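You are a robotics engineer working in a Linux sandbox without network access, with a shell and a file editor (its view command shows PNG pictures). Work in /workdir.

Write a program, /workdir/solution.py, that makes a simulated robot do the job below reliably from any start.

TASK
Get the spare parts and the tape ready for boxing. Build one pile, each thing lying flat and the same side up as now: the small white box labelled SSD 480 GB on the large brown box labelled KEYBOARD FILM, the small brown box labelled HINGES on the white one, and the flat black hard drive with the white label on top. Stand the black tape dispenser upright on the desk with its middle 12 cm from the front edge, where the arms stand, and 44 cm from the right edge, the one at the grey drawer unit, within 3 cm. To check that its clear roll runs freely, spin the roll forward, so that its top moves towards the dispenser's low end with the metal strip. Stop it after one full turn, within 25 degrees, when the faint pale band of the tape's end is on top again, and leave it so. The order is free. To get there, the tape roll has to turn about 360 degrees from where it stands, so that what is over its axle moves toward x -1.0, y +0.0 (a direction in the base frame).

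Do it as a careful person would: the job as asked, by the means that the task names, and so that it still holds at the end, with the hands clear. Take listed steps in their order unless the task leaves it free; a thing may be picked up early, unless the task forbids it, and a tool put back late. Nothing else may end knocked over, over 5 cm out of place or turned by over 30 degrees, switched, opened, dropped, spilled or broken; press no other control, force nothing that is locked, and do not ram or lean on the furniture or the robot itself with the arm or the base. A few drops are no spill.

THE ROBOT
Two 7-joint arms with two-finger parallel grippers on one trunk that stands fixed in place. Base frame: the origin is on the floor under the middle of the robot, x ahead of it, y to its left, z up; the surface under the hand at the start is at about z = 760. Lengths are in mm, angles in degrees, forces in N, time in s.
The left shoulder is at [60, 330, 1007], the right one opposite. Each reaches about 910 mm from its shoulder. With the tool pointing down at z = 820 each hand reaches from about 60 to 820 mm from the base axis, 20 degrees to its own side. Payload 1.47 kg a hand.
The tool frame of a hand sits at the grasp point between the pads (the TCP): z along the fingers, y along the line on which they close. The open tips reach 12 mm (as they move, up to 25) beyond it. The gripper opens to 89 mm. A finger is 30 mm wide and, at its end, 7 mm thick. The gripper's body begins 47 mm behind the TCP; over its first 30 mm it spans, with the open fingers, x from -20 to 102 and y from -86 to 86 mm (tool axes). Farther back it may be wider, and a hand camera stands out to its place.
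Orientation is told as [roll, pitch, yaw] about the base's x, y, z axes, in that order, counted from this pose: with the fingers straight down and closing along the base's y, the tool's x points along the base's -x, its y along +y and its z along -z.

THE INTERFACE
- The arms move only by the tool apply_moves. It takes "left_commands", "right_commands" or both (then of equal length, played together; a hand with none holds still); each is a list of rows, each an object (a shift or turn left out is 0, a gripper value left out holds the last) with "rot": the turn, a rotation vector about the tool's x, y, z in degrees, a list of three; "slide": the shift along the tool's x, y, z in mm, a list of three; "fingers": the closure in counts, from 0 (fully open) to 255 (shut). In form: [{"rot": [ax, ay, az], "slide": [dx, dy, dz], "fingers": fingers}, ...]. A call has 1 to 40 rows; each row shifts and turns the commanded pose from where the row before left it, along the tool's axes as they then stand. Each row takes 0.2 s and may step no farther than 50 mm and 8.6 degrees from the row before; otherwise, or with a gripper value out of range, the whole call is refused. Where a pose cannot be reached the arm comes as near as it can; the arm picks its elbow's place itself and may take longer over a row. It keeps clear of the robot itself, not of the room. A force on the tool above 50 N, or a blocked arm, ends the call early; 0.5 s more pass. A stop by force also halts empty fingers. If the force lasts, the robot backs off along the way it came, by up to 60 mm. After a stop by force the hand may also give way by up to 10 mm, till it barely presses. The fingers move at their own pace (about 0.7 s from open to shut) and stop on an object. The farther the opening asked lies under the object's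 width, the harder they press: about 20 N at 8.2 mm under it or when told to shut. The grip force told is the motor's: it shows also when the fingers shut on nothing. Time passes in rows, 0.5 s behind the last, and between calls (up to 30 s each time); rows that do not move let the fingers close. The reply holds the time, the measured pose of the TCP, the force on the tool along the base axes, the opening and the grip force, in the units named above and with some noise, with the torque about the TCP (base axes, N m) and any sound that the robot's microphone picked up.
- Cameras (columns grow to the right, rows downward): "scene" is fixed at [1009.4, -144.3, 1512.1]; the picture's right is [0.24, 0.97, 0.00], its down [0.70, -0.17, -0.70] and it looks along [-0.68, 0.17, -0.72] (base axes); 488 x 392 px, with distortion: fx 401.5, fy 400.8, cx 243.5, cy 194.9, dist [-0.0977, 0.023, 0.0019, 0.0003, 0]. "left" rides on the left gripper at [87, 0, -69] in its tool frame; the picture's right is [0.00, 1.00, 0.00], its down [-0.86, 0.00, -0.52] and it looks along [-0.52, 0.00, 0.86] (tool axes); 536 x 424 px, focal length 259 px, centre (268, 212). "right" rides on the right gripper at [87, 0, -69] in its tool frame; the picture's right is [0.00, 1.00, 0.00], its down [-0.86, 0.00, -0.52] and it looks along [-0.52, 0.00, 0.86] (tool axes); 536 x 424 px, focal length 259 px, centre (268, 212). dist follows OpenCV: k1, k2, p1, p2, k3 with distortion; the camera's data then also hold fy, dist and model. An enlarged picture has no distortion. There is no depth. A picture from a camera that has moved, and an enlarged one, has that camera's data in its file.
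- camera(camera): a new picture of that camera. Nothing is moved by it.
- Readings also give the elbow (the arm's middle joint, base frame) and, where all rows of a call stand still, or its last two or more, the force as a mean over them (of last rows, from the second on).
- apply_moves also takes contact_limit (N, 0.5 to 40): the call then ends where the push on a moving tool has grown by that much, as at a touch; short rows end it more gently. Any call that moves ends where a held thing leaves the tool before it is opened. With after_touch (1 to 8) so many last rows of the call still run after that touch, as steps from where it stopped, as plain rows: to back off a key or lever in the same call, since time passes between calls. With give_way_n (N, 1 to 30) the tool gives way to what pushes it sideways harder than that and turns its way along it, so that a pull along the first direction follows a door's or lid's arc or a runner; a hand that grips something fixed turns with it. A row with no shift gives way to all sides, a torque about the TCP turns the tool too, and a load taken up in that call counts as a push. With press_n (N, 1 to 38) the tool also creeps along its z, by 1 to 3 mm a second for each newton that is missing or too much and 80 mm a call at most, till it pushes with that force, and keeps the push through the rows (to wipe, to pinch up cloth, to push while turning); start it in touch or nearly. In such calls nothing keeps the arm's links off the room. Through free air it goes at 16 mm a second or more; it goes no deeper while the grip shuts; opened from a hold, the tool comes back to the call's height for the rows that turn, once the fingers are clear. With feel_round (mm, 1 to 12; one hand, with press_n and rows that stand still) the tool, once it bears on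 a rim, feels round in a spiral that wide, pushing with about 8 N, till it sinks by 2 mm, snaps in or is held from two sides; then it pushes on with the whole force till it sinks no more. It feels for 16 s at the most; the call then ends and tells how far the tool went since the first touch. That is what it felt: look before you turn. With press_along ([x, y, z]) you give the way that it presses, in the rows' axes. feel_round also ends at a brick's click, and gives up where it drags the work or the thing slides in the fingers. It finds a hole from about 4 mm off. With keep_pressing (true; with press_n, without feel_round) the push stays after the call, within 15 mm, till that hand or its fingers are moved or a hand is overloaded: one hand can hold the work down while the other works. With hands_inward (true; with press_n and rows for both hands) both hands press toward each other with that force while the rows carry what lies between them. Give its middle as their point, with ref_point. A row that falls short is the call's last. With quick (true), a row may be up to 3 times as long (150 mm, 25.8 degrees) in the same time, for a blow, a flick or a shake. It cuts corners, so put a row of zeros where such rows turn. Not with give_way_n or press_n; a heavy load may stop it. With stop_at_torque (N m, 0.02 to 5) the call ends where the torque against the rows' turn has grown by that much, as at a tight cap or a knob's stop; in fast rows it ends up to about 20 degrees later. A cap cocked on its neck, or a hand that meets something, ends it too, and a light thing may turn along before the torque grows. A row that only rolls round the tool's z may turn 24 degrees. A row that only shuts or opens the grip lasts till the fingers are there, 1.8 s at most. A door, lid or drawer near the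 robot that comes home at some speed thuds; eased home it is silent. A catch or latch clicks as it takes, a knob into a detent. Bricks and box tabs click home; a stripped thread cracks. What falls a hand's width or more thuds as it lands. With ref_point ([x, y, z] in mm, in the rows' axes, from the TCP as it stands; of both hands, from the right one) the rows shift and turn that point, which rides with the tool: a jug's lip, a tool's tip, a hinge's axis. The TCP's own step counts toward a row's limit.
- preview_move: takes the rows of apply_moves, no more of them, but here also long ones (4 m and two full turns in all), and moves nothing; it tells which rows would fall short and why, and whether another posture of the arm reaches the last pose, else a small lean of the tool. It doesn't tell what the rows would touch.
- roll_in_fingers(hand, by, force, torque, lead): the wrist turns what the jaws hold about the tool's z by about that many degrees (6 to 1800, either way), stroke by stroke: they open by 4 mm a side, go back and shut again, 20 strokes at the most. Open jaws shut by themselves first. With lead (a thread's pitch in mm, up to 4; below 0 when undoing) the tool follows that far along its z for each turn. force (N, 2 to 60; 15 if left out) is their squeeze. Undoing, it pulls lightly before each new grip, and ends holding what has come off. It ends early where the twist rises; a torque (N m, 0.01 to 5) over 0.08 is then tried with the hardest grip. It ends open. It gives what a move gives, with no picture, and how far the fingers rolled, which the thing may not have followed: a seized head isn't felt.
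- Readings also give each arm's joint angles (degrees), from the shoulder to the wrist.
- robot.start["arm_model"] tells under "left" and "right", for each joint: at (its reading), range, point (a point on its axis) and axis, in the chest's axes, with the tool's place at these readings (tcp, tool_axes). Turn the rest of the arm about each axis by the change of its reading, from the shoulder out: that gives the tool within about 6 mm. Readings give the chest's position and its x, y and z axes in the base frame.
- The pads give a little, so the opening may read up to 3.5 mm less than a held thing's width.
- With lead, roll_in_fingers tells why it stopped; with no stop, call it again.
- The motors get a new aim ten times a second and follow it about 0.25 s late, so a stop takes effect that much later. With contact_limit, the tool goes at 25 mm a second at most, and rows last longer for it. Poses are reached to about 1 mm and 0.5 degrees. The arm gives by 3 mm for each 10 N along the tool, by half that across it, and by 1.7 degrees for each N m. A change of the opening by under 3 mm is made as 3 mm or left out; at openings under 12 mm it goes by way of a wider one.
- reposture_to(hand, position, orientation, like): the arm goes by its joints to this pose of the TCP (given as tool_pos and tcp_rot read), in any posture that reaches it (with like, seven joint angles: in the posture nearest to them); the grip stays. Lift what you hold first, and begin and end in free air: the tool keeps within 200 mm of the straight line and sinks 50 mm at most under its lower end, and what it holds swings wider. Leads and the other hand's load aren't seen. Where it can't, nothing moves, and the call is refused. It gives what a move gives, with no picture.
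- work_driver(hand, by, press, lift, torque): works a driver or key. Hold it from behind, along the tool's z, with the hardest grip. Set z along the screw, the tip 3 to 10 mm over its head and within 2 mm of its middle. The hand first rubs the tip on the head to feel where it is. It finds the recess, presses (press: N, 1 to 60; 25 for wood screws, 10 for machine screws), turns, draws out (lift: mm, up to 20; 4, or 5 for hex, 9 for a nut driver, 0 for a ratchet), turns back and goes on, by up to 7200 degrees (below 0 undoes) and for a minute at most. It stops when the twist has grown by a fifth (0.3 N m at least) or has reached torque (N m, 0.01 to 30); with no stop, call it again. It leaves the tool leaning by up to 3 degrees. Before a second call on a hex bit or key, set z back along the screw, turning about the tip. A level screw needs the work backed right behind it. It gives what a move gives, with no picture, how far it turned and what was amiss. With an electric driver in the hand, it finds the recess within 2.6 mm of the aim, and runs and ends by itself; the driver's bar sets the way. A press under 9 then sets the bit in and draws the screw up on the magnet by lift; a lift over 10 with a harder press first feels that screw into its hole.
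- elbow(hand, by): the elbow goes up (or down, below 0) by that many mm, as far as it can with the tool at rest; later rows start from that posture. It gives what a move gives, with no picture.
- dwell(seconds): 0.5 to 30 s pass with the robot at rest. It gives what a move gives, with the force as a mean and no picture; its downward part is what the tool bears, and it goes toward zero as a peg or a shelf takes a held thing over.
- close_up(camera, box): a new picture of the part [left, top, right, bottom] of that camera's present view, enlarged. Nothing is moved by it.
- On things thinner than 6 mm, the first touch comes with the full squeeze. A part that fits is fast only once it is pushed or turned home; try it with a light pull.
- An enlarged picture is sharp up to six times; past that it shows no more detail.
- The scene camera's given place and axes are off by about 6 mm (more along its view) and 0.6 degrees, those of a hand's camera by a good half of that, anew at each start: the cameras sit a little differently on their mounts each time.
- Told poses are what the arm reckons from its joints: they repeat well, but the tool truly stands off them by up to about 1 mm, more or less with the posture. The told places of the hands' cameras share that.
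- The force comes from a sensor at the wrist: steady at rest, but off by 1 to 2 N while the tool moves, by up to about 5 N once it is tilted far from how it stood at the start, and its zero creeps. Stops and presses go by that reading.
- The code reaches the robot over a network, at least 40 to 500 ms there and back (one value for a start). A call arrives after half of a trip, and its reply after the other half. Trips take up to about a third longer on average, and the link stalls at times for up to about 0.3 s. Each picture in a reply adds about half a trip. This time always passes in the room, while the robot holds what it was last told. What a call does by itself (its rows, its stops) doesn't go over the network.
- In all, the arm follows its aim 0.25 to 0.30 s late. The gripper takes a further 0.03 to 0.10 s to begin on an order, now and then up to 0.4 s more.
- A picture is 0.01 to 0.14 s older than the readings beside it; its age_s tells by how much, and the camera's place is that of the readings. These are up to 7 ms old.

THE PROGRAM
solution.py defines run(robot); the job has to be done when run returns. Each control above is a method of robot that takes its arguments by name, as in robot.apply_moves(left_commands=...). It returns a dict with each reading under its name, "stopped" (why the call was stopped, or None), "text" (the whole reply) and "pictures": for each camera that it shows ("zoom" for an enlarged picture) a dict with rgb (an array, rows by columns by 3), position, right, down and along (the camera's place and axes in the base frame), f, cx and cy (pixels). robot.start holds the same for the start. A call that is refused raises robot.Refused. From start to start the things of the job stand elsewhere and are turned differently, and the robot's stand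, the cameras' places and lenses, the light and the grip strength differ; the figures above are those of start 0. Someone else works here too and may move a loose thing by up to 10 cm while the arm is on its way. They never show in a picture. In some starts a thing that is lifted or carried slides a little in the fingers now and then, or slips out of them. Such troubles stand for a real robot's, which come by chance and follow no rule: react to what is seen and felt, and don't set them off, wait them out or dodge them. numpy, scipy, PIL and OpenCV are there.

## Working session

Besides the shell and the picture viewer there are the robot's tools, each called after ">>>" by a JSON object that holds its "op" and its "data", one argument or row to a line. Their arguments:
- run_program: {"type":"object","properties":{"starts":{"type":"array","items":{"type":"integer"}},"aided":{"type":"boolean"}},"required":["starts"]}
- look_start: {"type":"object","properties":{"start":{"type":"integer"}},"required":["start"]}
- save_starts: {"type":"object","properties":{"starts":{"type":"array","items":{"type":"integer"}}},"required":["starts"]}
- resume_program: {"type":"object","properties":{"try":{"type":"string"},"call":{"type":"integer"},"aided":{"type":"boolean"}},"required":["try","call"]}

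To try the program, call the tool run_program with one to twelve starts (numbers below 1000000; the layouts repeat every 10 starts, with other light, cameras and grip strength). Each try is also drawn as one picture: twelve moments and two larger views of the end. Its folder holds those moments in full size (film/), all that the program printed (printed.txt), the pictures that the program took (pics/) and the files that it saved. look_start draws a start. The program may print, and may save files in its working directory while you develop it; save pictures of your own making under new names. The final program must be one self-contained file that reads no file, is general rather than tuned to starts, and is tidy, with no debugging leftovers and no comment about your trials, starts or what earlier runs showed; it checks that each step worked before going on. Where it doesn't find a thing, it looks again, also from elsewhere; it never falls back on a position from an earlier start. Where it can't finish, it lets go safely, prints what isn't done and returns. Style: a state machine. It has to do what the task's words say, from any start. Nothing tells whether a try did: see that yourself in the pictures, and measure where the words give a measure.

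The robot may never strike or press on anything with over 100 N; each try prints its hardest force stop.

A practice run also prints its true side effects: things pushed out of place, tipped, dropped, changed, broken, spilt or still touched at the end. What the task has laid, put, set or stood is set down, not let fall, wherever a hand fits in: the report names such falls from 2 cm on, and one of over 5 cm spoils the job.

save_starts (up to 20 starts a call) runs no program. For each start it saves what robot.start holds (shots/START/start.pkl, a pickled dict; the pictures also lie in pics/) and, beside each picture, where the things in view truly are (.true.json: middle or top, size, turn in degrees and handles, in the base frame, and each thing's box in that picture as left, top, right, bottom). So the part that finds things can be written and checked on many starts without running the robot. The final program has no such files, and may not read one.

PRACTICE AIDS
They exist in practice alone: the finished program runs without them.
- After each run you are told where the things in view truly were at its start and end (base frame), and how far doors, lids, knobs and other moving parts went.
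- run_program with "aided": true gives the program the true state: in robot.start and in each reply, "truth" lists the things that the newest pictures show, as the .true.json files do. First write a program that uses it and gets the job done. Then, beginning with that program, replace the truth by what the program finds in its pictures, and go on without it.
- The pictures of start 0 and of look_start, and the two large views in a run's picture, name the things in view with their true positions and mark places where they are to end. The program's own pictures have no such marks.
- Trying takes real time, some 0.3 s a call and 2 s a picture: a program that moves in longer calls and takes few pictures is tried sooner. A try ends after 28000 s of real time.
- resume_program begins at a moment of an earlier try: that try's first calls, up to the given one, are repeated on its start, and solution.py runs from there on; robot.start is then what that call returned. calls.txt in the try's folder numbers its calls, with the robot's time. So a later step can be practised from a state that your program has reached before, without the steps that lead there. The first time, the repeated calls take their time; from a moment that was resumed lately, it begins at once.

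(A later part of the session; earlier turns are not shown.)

>>> {"op": "run_program", "data": {
  "starts": [70,71,72,73,74,75,77,78,79],
  "aided": true
}}

```text
start 70: the program ran to its end; ended at 654 s after 362 calls; force stops 0; side effects: none; picture: runs/013_start70/film.png
truly, at the start (base frame, mm): tape roll middle [598.0, -176.0, 828.0], turned to -0.0 degrees (shut 0.0, open 360.0); spares box middle [431.0, 209.0, 771.0], turned -176.0 degrees; spares box middle [443.0, -1.0, 782.0], turned -170.0 degrees; spares box middle [499.0, 322.0, 780.0], turned 166.0 degrees; hard drive middle [423.0, -326.0, 764.0], turned 79.0 degrees; tape dispenser middle [586.0, -176.0, 810.0], turned -90.0 degrees; bare desk edge top [475.0, -40.0, 760.0], turned -90.0 degrees; opened laptop middle [717.0, -543.0, 769.0], turned -100.0 degrees; laptop fan middle [699.0, -448.0, 772.0], turned to -0.0 degrees (shut 0.0, open 360.0); laptop lid middle [839.0, -565.0, 866.0], turned to 108.5 degrees (shut 0.0, open 130.0)
truly, at the end (base frame, mm): tape roll middle [484.0, -297.0, 828.0], turned to 361.2 degrees (shut 0.0, open 360.0); spares box middle [443.0, -2.0, 816.0], turned -170.0 degrees; spares box middle [443.0, -1.0, 782.0], turned -170.0 degrees; spares box middle [443.0, -2.0, 847.0], turned -169.0 degrees; hard drive middle [444.0, -2.0, 871.0], turned 100.0 degrees; tape dispenser middle [472.0, -298.0, 810.0], turned -89.0 degrees; bare desk edge top [475.0, -40.0, 760.0], turned -90.0 degrees; laptop fan middle [699.0, -448.0, 772.0], turned to -0.0 degrees (shut 0.0, open 360.0); opened laptop middle [717.0, -543.0, 769.0], turned -100.0 degrees; microfibre cloth middle [718.0, 518.0, 763.0], its own corners [[629.0,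 600.0, 763.0], [636.0, 434.0, 763.0], [802.0, 438.0, 763.0], [796.0, 604.0, 763.0]], 100% lying open
truly, parts that move: tape roll turns from 0 (shut) to 360 (open) degrees: -0 at the start, -0 to 361.2 on the way, 361.2 at the end; laptop fan turns from 0 (shut) to 360 (open) degrees: -0 at the start, -0 to -0 on the way, -0 at the end; laptop lid turns from 0 (shut) to 130 (open) degrees: 108.5 at the start, 108.5 to 108.5 on the way, 108.5 at the end; third tower drawer slides from 0 (shut) to 95 (open) mm: 0 at the start, 0 to 0 on the way, 0 at the end
CARRY: injected slip
The SSD box or a thing near it is not where it was; planning anew.
CARRY: injected slip
CARRY: injected slip
The hard drive or a thing near it is not where it was; planning anew.
The job is done.

start 71: the program ran to its end; ended at 502 s after 271 calls; force stops 0; side effects: none; picture: runs/013_start71/film.png
truly, at the start (base frame, mm): tape roll middle [577.0, -178.0, 828.0], turned to -0.0 degrees (shut 0.0, open 360.0); spares box middle [534.0, 331.0, 771.0], turned -159.0 degrees; spares box middle [593.0, -30.0, 782.0], turned 10.0 degrees; spares box middle [402.0, 328.0, 780.0], turned -74.0 degrees; hard drive middle [393.0, -190.0, 764.0], turned -120.0 degrees; tape dispenser middle [565.0, -178.0, 810.0], turned -90.0 degrees; bare desk edge top [475.0, -40.0, 760.0], turned -90.0 degrees; old toothbrush middle [760.0, -193.0, 773.0], turned 37.0 degrees
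truly, at the end (base frame, mm): tape roll middle [483.0, -298.0, 828.0], turned to 361.4 degrees (shut 0.0, open 360.0); spares box middle [593.0, -30.0, 816.0], turned -170.0 degrees; spares box middle [593.0, -30.0, 782.0], turned 10.0 degrees; spares box middle [594.0, -30.0, 847.0], turned 10.0 degrees; hard drive middle [594.0, -31.0, 871.0], turned 99.0 degrees; tape dispenser middle [471.0, -298.0, 810.0], turned -90.0 degrees; bare desk edge top [475.0, -40.0, 760.0], turned -90.0 degrees; laptop fan middle [699.0, -448.0, 772.0], turned to -0.0 degrees (shut 0.0, open 360.0); opened laptop middle [717.0, -543.0, 769.0], turned -100.0 degrees
truly, parts that move: tape roll turns from 0 (shut) to 360 (open) degrees: -0 at the start, -0.5 to 361.4 on the way, 361.4 at the end; laptop fan turns from 0 (shut) to 360 (open) degrees: -0 at the start, -0 to -0 on the way, -0 at the end; laptop lid turns from 0 (shut) to 130 (open) degrees: 108.5 at the start, 108.5 to 108.5 on the way, 108.5 at the end; top tower drawer slides from 0 (shut) to 95 (open) mm: 0 at the start, 0 to 0 on the way, 0 at the end; fourth tower drawer slides from 0 (shut) to 95 (open) mm: 0 at the start, 0 to 0 on the way, 0 at the end; second tower drawer slides from 0 (shut) to 95 (open) mm: 56 at the start, 56 to 56 on the way, 56 at the end
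CARRY: injected slip
CARRY: injected slip
CARRY: injected slip
The job is done.

start 72: the program ran to its end; ended at 542 s after 289 calls; force stops 0; side effects: none; picture: runs/013_start72/film.png
truly, at the start (base frame, mm): tape roll middle [616.0, -265.0, 828.0], turned to -0.0 degrees (shut 0.0, open 360.0); spares box middle [499.0, 329.0, 771.0], turned 27.0 degrees; spares box middle [584.0, -2.0, 782.0], turned -88.0 degrees; spares box middle [448.0, 82.0, 780.0], turned 111.0 degrees; hard drive middle [404.0, -213.0, 764.0], turned 47.0 degrees; tape dispenser middle [604.0, -265.0, 810.0], turned -90.0 degrees; bare desk edge top [475.0, -90.0, 760.0], turned -90.0 degrees; old toothbrush middle [760.0, -243.0, 773.0], turned 37.0 degrees; laptop fan middle [699.0, -498.0, 772.0], turned to -0.0 degrees (shut 0.0, open 360.0); touchpad bracket middle [748.0, -48.0, 762.0], turned -94.0 degrees; keyboard ribbon middle [818.0, -185.0, 772.0], its own corners [[768.0, -172.0, 765.0], [768.0, -196.0, 769.0], [868.0, -199.0, 770.0], [870.0, -175.0, 770.0]], 100% lying open
truly, at the end (base frame, mm): tape roll middle [482.0, -347.0, 828.0], turned to 360.3 degrees (shut 0.0, open 360.0); spares box middle [583.0, -2.0, 816.0], turned 92.0 degrees; spares box middle [584.0, -2.0, 782.0], turned -88.0 degrees; spares box middle [584.0, -1.0, 847.0], turned 91.0 degrees; hard drive middle [583.0, -2.0, 871.0], turned 1.0 degrees; tape dispenser middle [470.0, -347.0, 810.0], turned -90.0 degrees; bare desk edge top [475.0, -90.0, 760.0], turned -90.0 degrees; laptop fan middle [699.0, -498.0, 772.0], turned to -0.0 degrees (shut 0.0, open 360.0); opened laptop middle [717.0, -593.0, 769.0], turned -100.0 degrees
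truly, parts that move: tape roll turns from 0 (shut) to 360 (open) degrees: -0 at the start, -0 to 360.3 on the way, 360.3 at the end; laptop fan turns from 0 (shut) to 360 (open) degrees: -0 at the start, -0 to -0 on the way, -0 at the end; laptop lid turns from 0 (shut) to 130 (open) degrees: 108.5 at the start, 108.5 to 108.5 on the way, 108.5 at the end; top tower drawer slides from 0 (shut) to 95 (open) mm: 0 at the start, 0 to 0 on the way, 0 at the end; fourth tower drawer slides from 0 (shut) to 95 (open) mm: 0 at the start, 0 to 0 on the way, 0 at the end
CARRY: injected slip
CARRY: injected slip
CARRY: injected slip
The job is done.

start 73: the program ran to its end; ended at 555 s after 286 calls; force stops 0; side effects: none; picture: runs/013_start73/film.png
truly, at the start (base frame, mm): tape roll middle [616.0, -197.0, 828.0], turned to -0.0 degrees (shut 0.0, open 360.0); spares box middle [580.0, 377.0, 771.0], turned -53.0 degrees; spares box middle [597.0, 26.0, 782.0], turned 172.0 degrees; spares box middle [432.0, 144.0, 780.0], turned 98.0 degrees; hard drive middle [481.0, -191.0, 764.0], turned -15.0 degrees; tape dispenser middle [604.0, -197.0, 810.0], turned -90.0 degrees; bare desk edge top [525.0, -40.0, 760.0], turned -90.0 degrees; opened laptop middle [767.0, -543.0, 769.0], turned -100.0 degrees; laptop fan middle [749.0, -448.0, 772.0], turned to -0.0 degrees (shut 0.0, open 360.0)
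truly, at the end (base frame, mm): tape roll middle [532.0, -298.0, 828.0], turned to 361.1 degrees (shut 0.0, open 360.0); spares box middle [596.0, 26.0, 816.0], turned 173.0 degrees; spares box middle [597.0, 26.0, 782.0], turned 172.0 degrees; spares box middle [596.0, 27.0, 847.0], turned -8.0 degrees; hard drive middle [598.0, 28.0, 871.0], turned 82.0 degrees; tape dispenser middle [520.0, -298.0, 810.0], turned -90.0 degrees; bare desk edge top [525.0, -40.0, 760.0], turned -90.0 degrees
truly, parts that move: tape roll turns from 0 (shut) to 360 (open) degrees: -0 at the start, -0.1 to 361.1 on the way, 361.1 at the end; laptop fan turns from 0 (shut) to 360 (open) degrees: -0 at the start, -0 to -0 on the way, -0 at the end; laptop lid turns from 0 (shut) to 130 (open) degrees: 108.5 at the start, 108.5 to 108.5 on the way, 108.5 at the end; top tower drawer slides from 0 (shut) to 95 (open) mm: 0 at the start, 0 to 0 on the way, 0 at the end; bottom tower drawer slides from 0 (shut) to 95 (open) mm: 0 at the start, 0 to 0 on the way, 0 at the end; third tower drawer slides from 0 (shut) to 95 (open) mm: 0 at the start, 0 to 0 on the way, 0 at the end; fourth tower drawer slides from 0 (shut) to 95 (open) mm: 0 at the start, 0 to 0 on the way, 0 at the end
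CARRY: injected slip
CARRY: injected slip
CARRY: injected slip
The job is done.

start 74: the program ran to its end; ended at 487 s after 300 calls; force stops 0; side effects: none; picture: runs/013_start74/film.png
truly, at the start (base frame, mm): tape roll middle [709.0, -230.0, 828.0], turned to -0.0 degrees (shut 0.0, open 360.0); spares box middle [637.0, 337.0, 771.0], turned -11.0 degrees; spares box middle [548.0, -30.0, 782.0], turned 83.0 degrees; spares box middle [588.0, 182.0, 780.0], turned 145.0 degrees; hard drive middle [537.0, -220.0, 764.0], turned 156.0 degrees; tape dispenser middle [697.0, -230.0, 810.0], turned -90.0 degrees; opened laptop middle [817.0, -543.0, 769.0], turned -100.0 degrees
truly, at the end (base frame, mm): tape roll middle [583.0, -299.0, 828.0], turned to 362.6 degrees (shut 0.0, open 360.0); spares box middle [549.0, -25.0, 816.0], turned -97.0 degrees; spares box middle [548.0, -30.0, 782.0], turned 83.0 degrees; spares box middle [551.0, -26.0, 847.0], turned 83.0 degrees; hard drive middle [553.0, -29.0, 871.0], turned 173.0 degrees; tape dispenser middle [571.0, -299.0, 810.0], turned -90.0 degrees
truly, parts that move: tape roll turns from 0 (shut) to 360 (open) degrees: -0 at the start, -0.1 to 362.6 on the way, 362.6 at the end; laptop fan turns from 0 (shut) to 360 (open) degrees: -0 at the start, -0 to -0 on the way, -0 at the end; laptop lid turns from 0 (shut) to 130 (open) degrees: 108.5 at the start, 108.5 to 108.5 on the way, 108.5 at the end
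CARRY: injected slip
CARRY: injected slip
CARRY: injected slip
STROKE_ROLL: the finger tips met nothing at the height expected
The job is done.

start 75: the program ran to its end; ended at 518 s after 260 calls; force stops 0; side effects: drive was dropped, not set down; picture: runs/013_start75/film.png
truly, at the start (base frame, mm): tape roll middle [710.0, -157.0, 828.0], turned to -0.0 degrees (shut 0.0, open 360.0); spares box middle [522.0, 332.0, 771.0], turned 151.0 degrees; spares box middle [693.0, 28.0, 782.0], turned 67.0 degrees; spares box middle [519.0, 77.0, 780.0], turned -133.0 degrees; hard drive middle [550.0, -199.0, 764.0], turned 165.0 degrees; tape dispenser middle [698.0, -157.0, 810.0], turned -90.0 degrees; bare desk edge top [575.0, -40.0, 760.0], turned -90.0 degrees
truly, at the end (base frame, mm): tape roll middle [583.0, -297.0, 828.0], turned to 362.2 degrees (shut 0.0, open 360.0); spares box middle [693.0, 29.0, 816.0], turned 67.0 degrees; spares box middle [693.0, 28.0, 782.0], turned 67.0 degrees; spares box middle [694.0, 29.0, 847.0], turned -23.0 degrees; hard drive middle [626.0, -89.0, 791.0], turned 109.0 degrees; tape dispenser middle [571.0, -297.0, 810.0], turned -90.0 degrees; bare desk edge top [575.0, -40.0, 760.0], turned -90.0 degrees
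truly, parts that move: tape roll turns from 0 (shut) to 360 (open) degrees: -0 at the start, -0.5 to 362.2 on the way, 362.2 at the end; laptop fan turns from 0 (shut) to 360 (open) degrees: -0 at the start, -0 to -0 on the way, -0 at the end; laptop lid turns from 0 (shut) to 130 (open) degrees: 108.5 at the start, 108.5 to 108.5 on the way, 108.5 at the end; second tower drawer slides from 0 (shut) to 95 (open) mm: 56 at the start, 56 to 56 on the way, 56 at the end; third tower drawer slides from 0 (shut) to 95 (open) mm: 0 at the start, 0 to 0 on the way, 0 at the end; fourth tower drawer slides from 0 (shut) to 95 (open) mm: 0 at the start, 0 to 0 on the way, 0 at the end
CARRY: injected slip
CARRY: injected slip
CARRY: injected slip
The hard drive or a thing near it is not where it was; planning anew.
The hard drive or a thing near it is not where it was; planning anew.
The hard drive or a thing near it is not where it was; planning anew.
Not done: the hard drive is not on the HINGES box.

start 77: the program ran to its end; ended at 446 s after 287 calls; force stops 0; side effects: none; picture: runs/013_start77/film.png
truly, at the start (base frame, mm): tape roll middle [605.0, -186.0, 828.0], turned to -0.0 degrees (shut 0.0, open 360.0); spares box middle [515.0, 426.0, 771.0], turned 54.0 degrees; spares box middle [588.0, 119.0, 782.0], turned -19.0 degrees; spares box middle [402.0, 122.0, 780.0], turned 30.0 degrees; hard drive middle [456.0, -137.0, 764.0], turned -17.0 degrees; tape dispenser middle [593.0, -186.0, 810.0], turned -90.0 degrees; bare desk edge top [475.0, 10.0, 760.0], turned -90.0 degrees
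truly, at the end (base frame, mm): tape roll middle [482.0, -248.0, 828.0], turned to 361.5 degrees (shut 0.0, open 360.0); spares box middle [588.0, 119.0, 816.0], turned -19.0 degrees; spares box middle [588.0, 119.0, 782.0], turned -19.0 degrees; spares box middle [586.0, 119.0, 847.0], turned 162.0 degrees; hard drive middle [586.0, 120.0, 871.0], turned -109.0 degrees; tape dispenser middle [470.0, -248.0, 810.0], turned -90.0 degrees; bare desk edge top [475.0, 10.0, 760.0], turned -90.0 degrees; opened laptop middle [717.0, -493.0, 769.0], turned -100.0 degrees; laptop fan middle [699.0, -398.0, 772.0], turned to -0.0 degrees (shut 0.0, open 360.0)
truly, parts that move: tape roll turns from 0 (shut) to 360 (open) degrees: -0 at the start, -0.1 to 361.5 on the way, 361.5 at the end; laptop fan turns from 0 (shut) to 360 (open) degrees: -0 at the start, -0 to -0 on the way, -0 at the end; laptop lid turns from 0 (shut) to 130 (open) degrees: 108.5 at the start, 108.5 to 108.5 on the way, 108.5 at the end; top tower drawer slides from 0 (shut) to 95 (open) mm: 0 at the start, 0 to 0 on the way, 0 at the end; fourth tower drawer slides from 0 (shut) to 95 (open) mm: 0 at the start, 0 to 0 on the way, 0 at the end; third tower drawer slides from 0 (shut) to 95 (open) mm: 0 at the start, 0 to 0 on the way, 0 at the end; bottom tower drawer slides from 0 (shut) to 95 (open) mm: 0 at the start, 0 to 0 on the way, 0 at the end
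CARRY: injected slip
CARRY: injected slip
CARRY: injected slip
The job is done.

start 78: the program ran to its end; ended at 560 s after 332 calls; force stops 0; side effects: none; picture: runs/013_start78/film.png
truly, at the start (base frame, mm): tape roll middle [585.0, -186.0, 828.0], turned to -0.0 degrees (shut 0.0, open 360.0); spares box middle [574.0, 466.0, 771.0], turned 83.0 degrees; spares box middle [580.0, 50.0, 782.0], turned -90.0 degrees; spares box middle [432.0, 82.0, 780.0], turned 61.0 degrees; hard drive middle [395.0, -129.0, 764.0], turned -146.0 degrees; tape dispenser middle [573.0, -186.0, 810.0], turned -90.0 degrees; bare desk edge top [475.0, 10.0, 760.0], turned -90.0 degrees; opened laptop middle [717.0, -493.0, 769.0], turned -100.0 degrees; laptop fan middle [699.0, -398.0, 772.0], turned to -0.0 degrees (shut 0.0, open 360.0); laptop lid middle [839.0, -515.0, 866.0], turned to 108.5 degrees (shut 0.0, open 130.0)
truly, at the end (base frame, mm): tape roll middle [482.0, -251.0, 828.0], turned to 361.7 degrees (shut 0.0, open 360.0); spares box middle [582.0, 52.0, 816.0], turned 90.0 degrees; spares box middle [581.0, 50.0, 782.0], turned -90.0 degrees; spares box middle [582.0, 52.0, 847.0], turned 90.0 degrees; hard drive middle [582.0, 52.0, 871.0], turned -180.0 degrees; tape dispenser middle [470.0, -251.0, 810.0], turned -90.0 degrees; bare desk edge top [475.0, 10.0, 760.0], turned -90.0 degrees; opened laptop middle [717.0, -493.0, 769.0], turned -100.0 degrees; laptop fan middle [699.0, -398.0, 772.0], turned to -0.0 degrees (shut 0.0, open 360.0)
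truly, parts that move: tape roll turns from 0 (shut) to 360 (open) degrees: -0 at the start, -0.2 to 361.7 on the way, 361.7 at the end; laptop fan turns from 0 (shut) to 360 (open) degrees: -0 at the start, -0 to -0 on the way, -0 at the end; laptop lid turns from 0 (shut) to 130 (open) degrees: 108.5 at the start, 108.5 to 108.5 on the way, 108.5 at the end; top tower drawer slides from 0 (shut) to 95 (open) mm: 0 at the start, 0 to 0 on the way, 0 at the end; fourth tower drawer slides from 0 (shut) to 95 (open) mm: 0 at the start, 0 to 0 on the way, 0 at the end; second tower drawer slides from 0 (shut) to 95 (open) mm: 56 at the start, 56 to 56 on the way, 56 at the end; third tower drawer slides from 0 (shut) to 95 (open) mm: 0 at the start, 0 to 0 on the way, 0 at the end; bottom tower drawer slides from 0 (shut) to 95 (open) mm: 0 at the start, 0 to 0 on the way, 0 at the end
CARRY: injected slip
CARRY: injected slip
CARRY: the left hand was stopped: stopped in row 7 (left hand): the held thing left the tool; the commanded pose is now the measured one
CARRY: injected slip
CARRY: the left hand was stopped: stopped in row 6 (left hand): the held thing left the tool; the commanded pose is now the measured one
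The job is done.

start 79: the program ran to its end; ended at 646 s after 290 calls; force stops 0; side effects: drive was dropped, not set down; picture: runs/013_start79/film.png
truly, at the start (base frame, mm): tape roll middle [534.0, -187.0, 828.0], turned to -0.0 degrees (shut 0.0, open 360.0); spares box middle [649.0, 316.0, 771.0], turned 91.0 degrees; spares box middle [642.0, 43.0, 782.0], turned 93.0 degrees; spares box middle [537.0, 378.0, 780.0], turned 25.0 degrees; hard drive middle [492.0, 53.0, 764.0], turned 172.0 degrees; tape dispenser middle [522.0, -187.0, 810.0], turned -90.0 degrees; bare desk edge top [525.0, -40.0, 760.0], turned -90.0 degrees; touchpad bracket middle [798.0, 2.0, 762.0], turned -94.0 degrees
truly, at the end (base frame, mm): tape roll middle [532.0, -301.0, 828.0], turned to 362.6 degrees (shut 0.0, open 360.0); spares box middle [643.0, 43.0, 816.0], turned -87.0 degrees; spares box middle [642.0, 42.0, 782.0], turned 93.0 degrees; spares box middle [645.0, 42.0, 847.0], turned 93.0 degrees; hard drive middle [483.0, 74.0, 764.0], turned 4.0 degrees; tape dispenser middle [520.0, -301.0, 810.0], turned -90.0 degrees; bare desk edge top [525.0, -40.0, 760.0], turned -90.0 degrees
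truly, parts that move: tape roll turns from 0 (shut) to 360 (open) degrees: -0 at the start, -0 to 362.6 on the way, 362.6 at the end; laptop fan turns from 0 (shut) to 360 (open) degrees: -0 at the start, -0 to -0 on the way, -0 at the end; laptop lid turns from 0 (shut) to 130 (open) degrees: 108.5 at the start, 108.5 to 108.5 on the way, 108.5 at the end; top tower drawer slides from 0 (shut) to 95 (open) mm: 0 at the start, 0 to 0 on the way, 0 at the end; third tower drawer slides from 0 (shut) to 95 (open) mm: 0 at the start, 0 to 0 on the way, 0 at the end; fourth tower drawer slides from 0 (shut) to 95 (open) mm: 0 at the start, 0 to 0 on the way, 0 at the end
The SSD box or a thing near it is not where it was; planning anew.
CARRY: injected slip
CARRY: injected slip
CARRY: injected slip
Not done: the hard drive is not on the HINGES box.
```

```bash
cd /workdir && ls runs | tail -20 && wc -l dev/p*.py && cat dev/p0_head.py
```

```text
011_start57
011_start58
011_start59
012_start60
012_start61
012_start62
012_start63
012_start64
012_start65
012_start66
012_start67
013_start70
013_start71
013_start72
013_start73
013_start74
013_start75
013_start77
013_start78
013_start79
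  169 dev/p0_head.py
  543 dev/p1_vision.py
  238 dev/p2_arms.py
  671 dev/p3_job.py
 1621 total
"""Pile up the spare parts, stand the tape dispenser at its place and spin its roll once.

Lengths are in mm and angles in degrees, in the robot's base frame.
The file has four parts: geometry, vision, the arms, and the state machine that does the job.
"""
import contextlib
import itertools
import math
from collections import Counter
from dataclasses import dataclass, replace
from enum import Enum, auto
from functools import cached_property

import cv2
import numpy as np
from scipy.optimize import least_squares
from scipy.spatial.transform import Rotation

# ---------------------------------------------------------------- geometry

LARGE, WHITE, SMALL = "KEYBOARD FILM box", "SSD box", "HINGES box"
DRIVE, DISPENSER = "hard drive", "tape dispenser"
PILE = (LARGE, WHITE, SMALL, DRIVE)
SIZES = {LARGE: (200, 130, 45), WHITE: (120, 80, 22), SMALL: (90, 75, 40),
         DRIVE: (100, 70, 8), DISPENSER: (106, 74, 101)}
FROM_FRONT, FROM_RIGHT = 120.0, 440.0
NOMINAL_DESK_Z = 760.0

# Patches on the drive's top (x from, x to, y from, y to): its label, and the black around it.
LABEL_PATCHES = ((-22, 6, -5, 5), (14, 40, -12, -2), (0, 42, -31, -25))
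BLACK_PATCHES = ((-45, -34, -29, 29), (-30, 44, 16, 29), (-30, -12, -29, -16))

# The dispenser's own frame has x from its low end to its high end, and z up from the desk.
WALL_OUTLINE = ((-52, 0), (-49, 50), (-39, 72), (-14, 86), (20, 87.5), (39, 98), (48, 92), (51.5, 80), (51.5, 0))
WALL_Y = 36.5
METAL_STRIP = ((-47.5, -27.3, 74), (-47.5, 27.3, 74), (-40.3, 27.3, 75), (-40.3, -27.3, 75))
AXLE = np.array([12.0, 0.0, 68.0])
ROLL_RADIUS, ROLL_WIDTH, BAND_WIDTH = 33.3, 48.4, 38

UP = np.array([0.0, 0.0, 1.0])
CUBE = np.array(list(itertools.product((-1.0, 1.0), repeat=3)))


def wrap(angle, period=360.0):
    return (angle + period / 2) % period - period / 2


def turn_z(angle):
    c, s = math.cos(math.radians(angle)), math.sin(math.radians(angle))
    return np.array([[c, -s, 0.0], [s, c, 0.0], [0.0, 0.0, 1.0]])


def tipping(tilt):
    """The rotation by a tilt, which is a level rotation vector (x, y)."""
    return cv2.Rodrigues(np.radians([*tilt, 0.0]))[0]


def bearing(vector):
    return math.degrees(math.atan2(vector[1], vector[0]))


def block(low, high):
    """The eight corners of a block."""
    low, high = np.array(low, float), np.array(high, float)
    return (low + high) / 2 + CUBE * (high - low) / 2


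def lattice(*spans):
    """Points on a regular lattice; each span is (from, to, count)."""
    return np.array(list(itertools.product(*(np.linspace(*span) for span in spans))))


@dataclass(frozen=True)
class Thing:
    """A thing: the middle of its underside, the bearing of its long side, and its tilt if it has tumbled."""
    name: str
    foot: np.ndarray
    yaw: float
    tilt: tuple = (0.0, 0.0)

    @property
    def size(self):
        return np.array(SIZES[self.name], float)

    @property
    def flat(self):
        return not any(self.tilt)

    @cached_property
    def axes(self):
        return tipping(self.tilt) @ turn_z(self.yaw)

    @cached_property
    def top(self):
        return self.corners()[:, 2].max()

    @property
    def leverage(self):
        """The changes of x, y and yaw, and unless it is flat of z and tilt, that each move its corners by 1 mm."""
        turn = math.degrees(2 / np.linalg.norm(self.size[:2]))
        return np.array([1.0, 1.0, turn] if self.flat else [1.0, 1.0, turn, 1.0, turn, turn])

    def changed(self, change):
        x, y, yaw, z, *tilt = np.r_[change, np.zeros(6 - len(change))]
        return Thing(self.name, self.foot + [x, y, z], self.yaw + yaw, tuple(np.add(self.tilt, tilt)))

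    def laid(self, z):
        return Thing(self.name, np.append(self.foot[:2], z), self.yaw)

    def to_base(self, points):
        return np.asarray(points, float) @ self.axes.T + self.foot

    def to_own(self, points):
        return (np.asarray(points, float) - self.foot) @ self.axes

    def corners(self):
        return self.to_base((CUBE + UP) * self.size / 2)

    def skin(self):
        """Points spread over the thing's bulk."""
        return self.to_base(lattice((-0.5, 0.5, 11), (-0.5, 0.5, 9), (0, 1, 2)) * self.size)

    def distance(self, points):
        """How far the nearest of the points is from the thing's block; 0 if one is inside."""
        excess = np.abs(self.to_own(points) - UP * self.size[2] / 2) - self.size / 2
        return float(np.linalg.norm(np.maximum(excess, 0), axis=-1).min())

    def hides(self, points, eye):
        """Which of the points lie behind the thing as seen from the eye."""
        origin = self.to_own(eye) - UP * self.size[2] / 2
        rays = self.to_own(points) - self.to_own(eye) + 1e-9
        half = self.size / 2 + [1.5, 1.5, -0.5]
        first, second = (-half - origin) / rays, (half - origin) / rays
        enter, leave = np.minimum(first, second).max(-1), np.maximum(first, second).min(-1)
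        return (enter < leave) & (enter < 1) & (leave > 0)

    def apart(self, other):
        return float(np.linalg.norm(self.foot[:2] - other.foot[:2]))

    def rests_on(self, other):
        over = (np.abs(other.to_own(self.foot)[:2]) < other.size[:2] / 2 + 5).all()
        return self.flat and other.flat and bool(over) and abs(self.foot[2] - other.top) < 3

    def riders(self, others):
        """Those of the others that rest on this thing, directly or not."""
        return [rider for other in others if other.rests_on(self) for rider in [other] + other.riders(others)]

    def carried(self, old, new):
        """Where this thing is once the box under it has gone from old to new."""
        new = replace(new, yaw=old.yaw + wrap(new.yaw - old.yaw, 180))
        return replace(self, foot=new.to_base(old.to_own(self.foot)), yaw=self.yaw + new.yaw - old.yaw)


@dataclass(frozen=True)
class Desk:
    """The desk's top: its front right corner, and the bearing in which it leads away from the robot."""
    corner: np.ndarray
    yaw: float

    @property
    def z(self):
        return float(self.corner[2])

    def point(self, from_front, from_right):
        return self.corner + turn_z(self.yaw) @ np.array([from_front, from_right, 0.0])

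    def to_own(self, points):
        return (np.asarray(points, float) - self.corner) @ turn_z(self.yaw)
```

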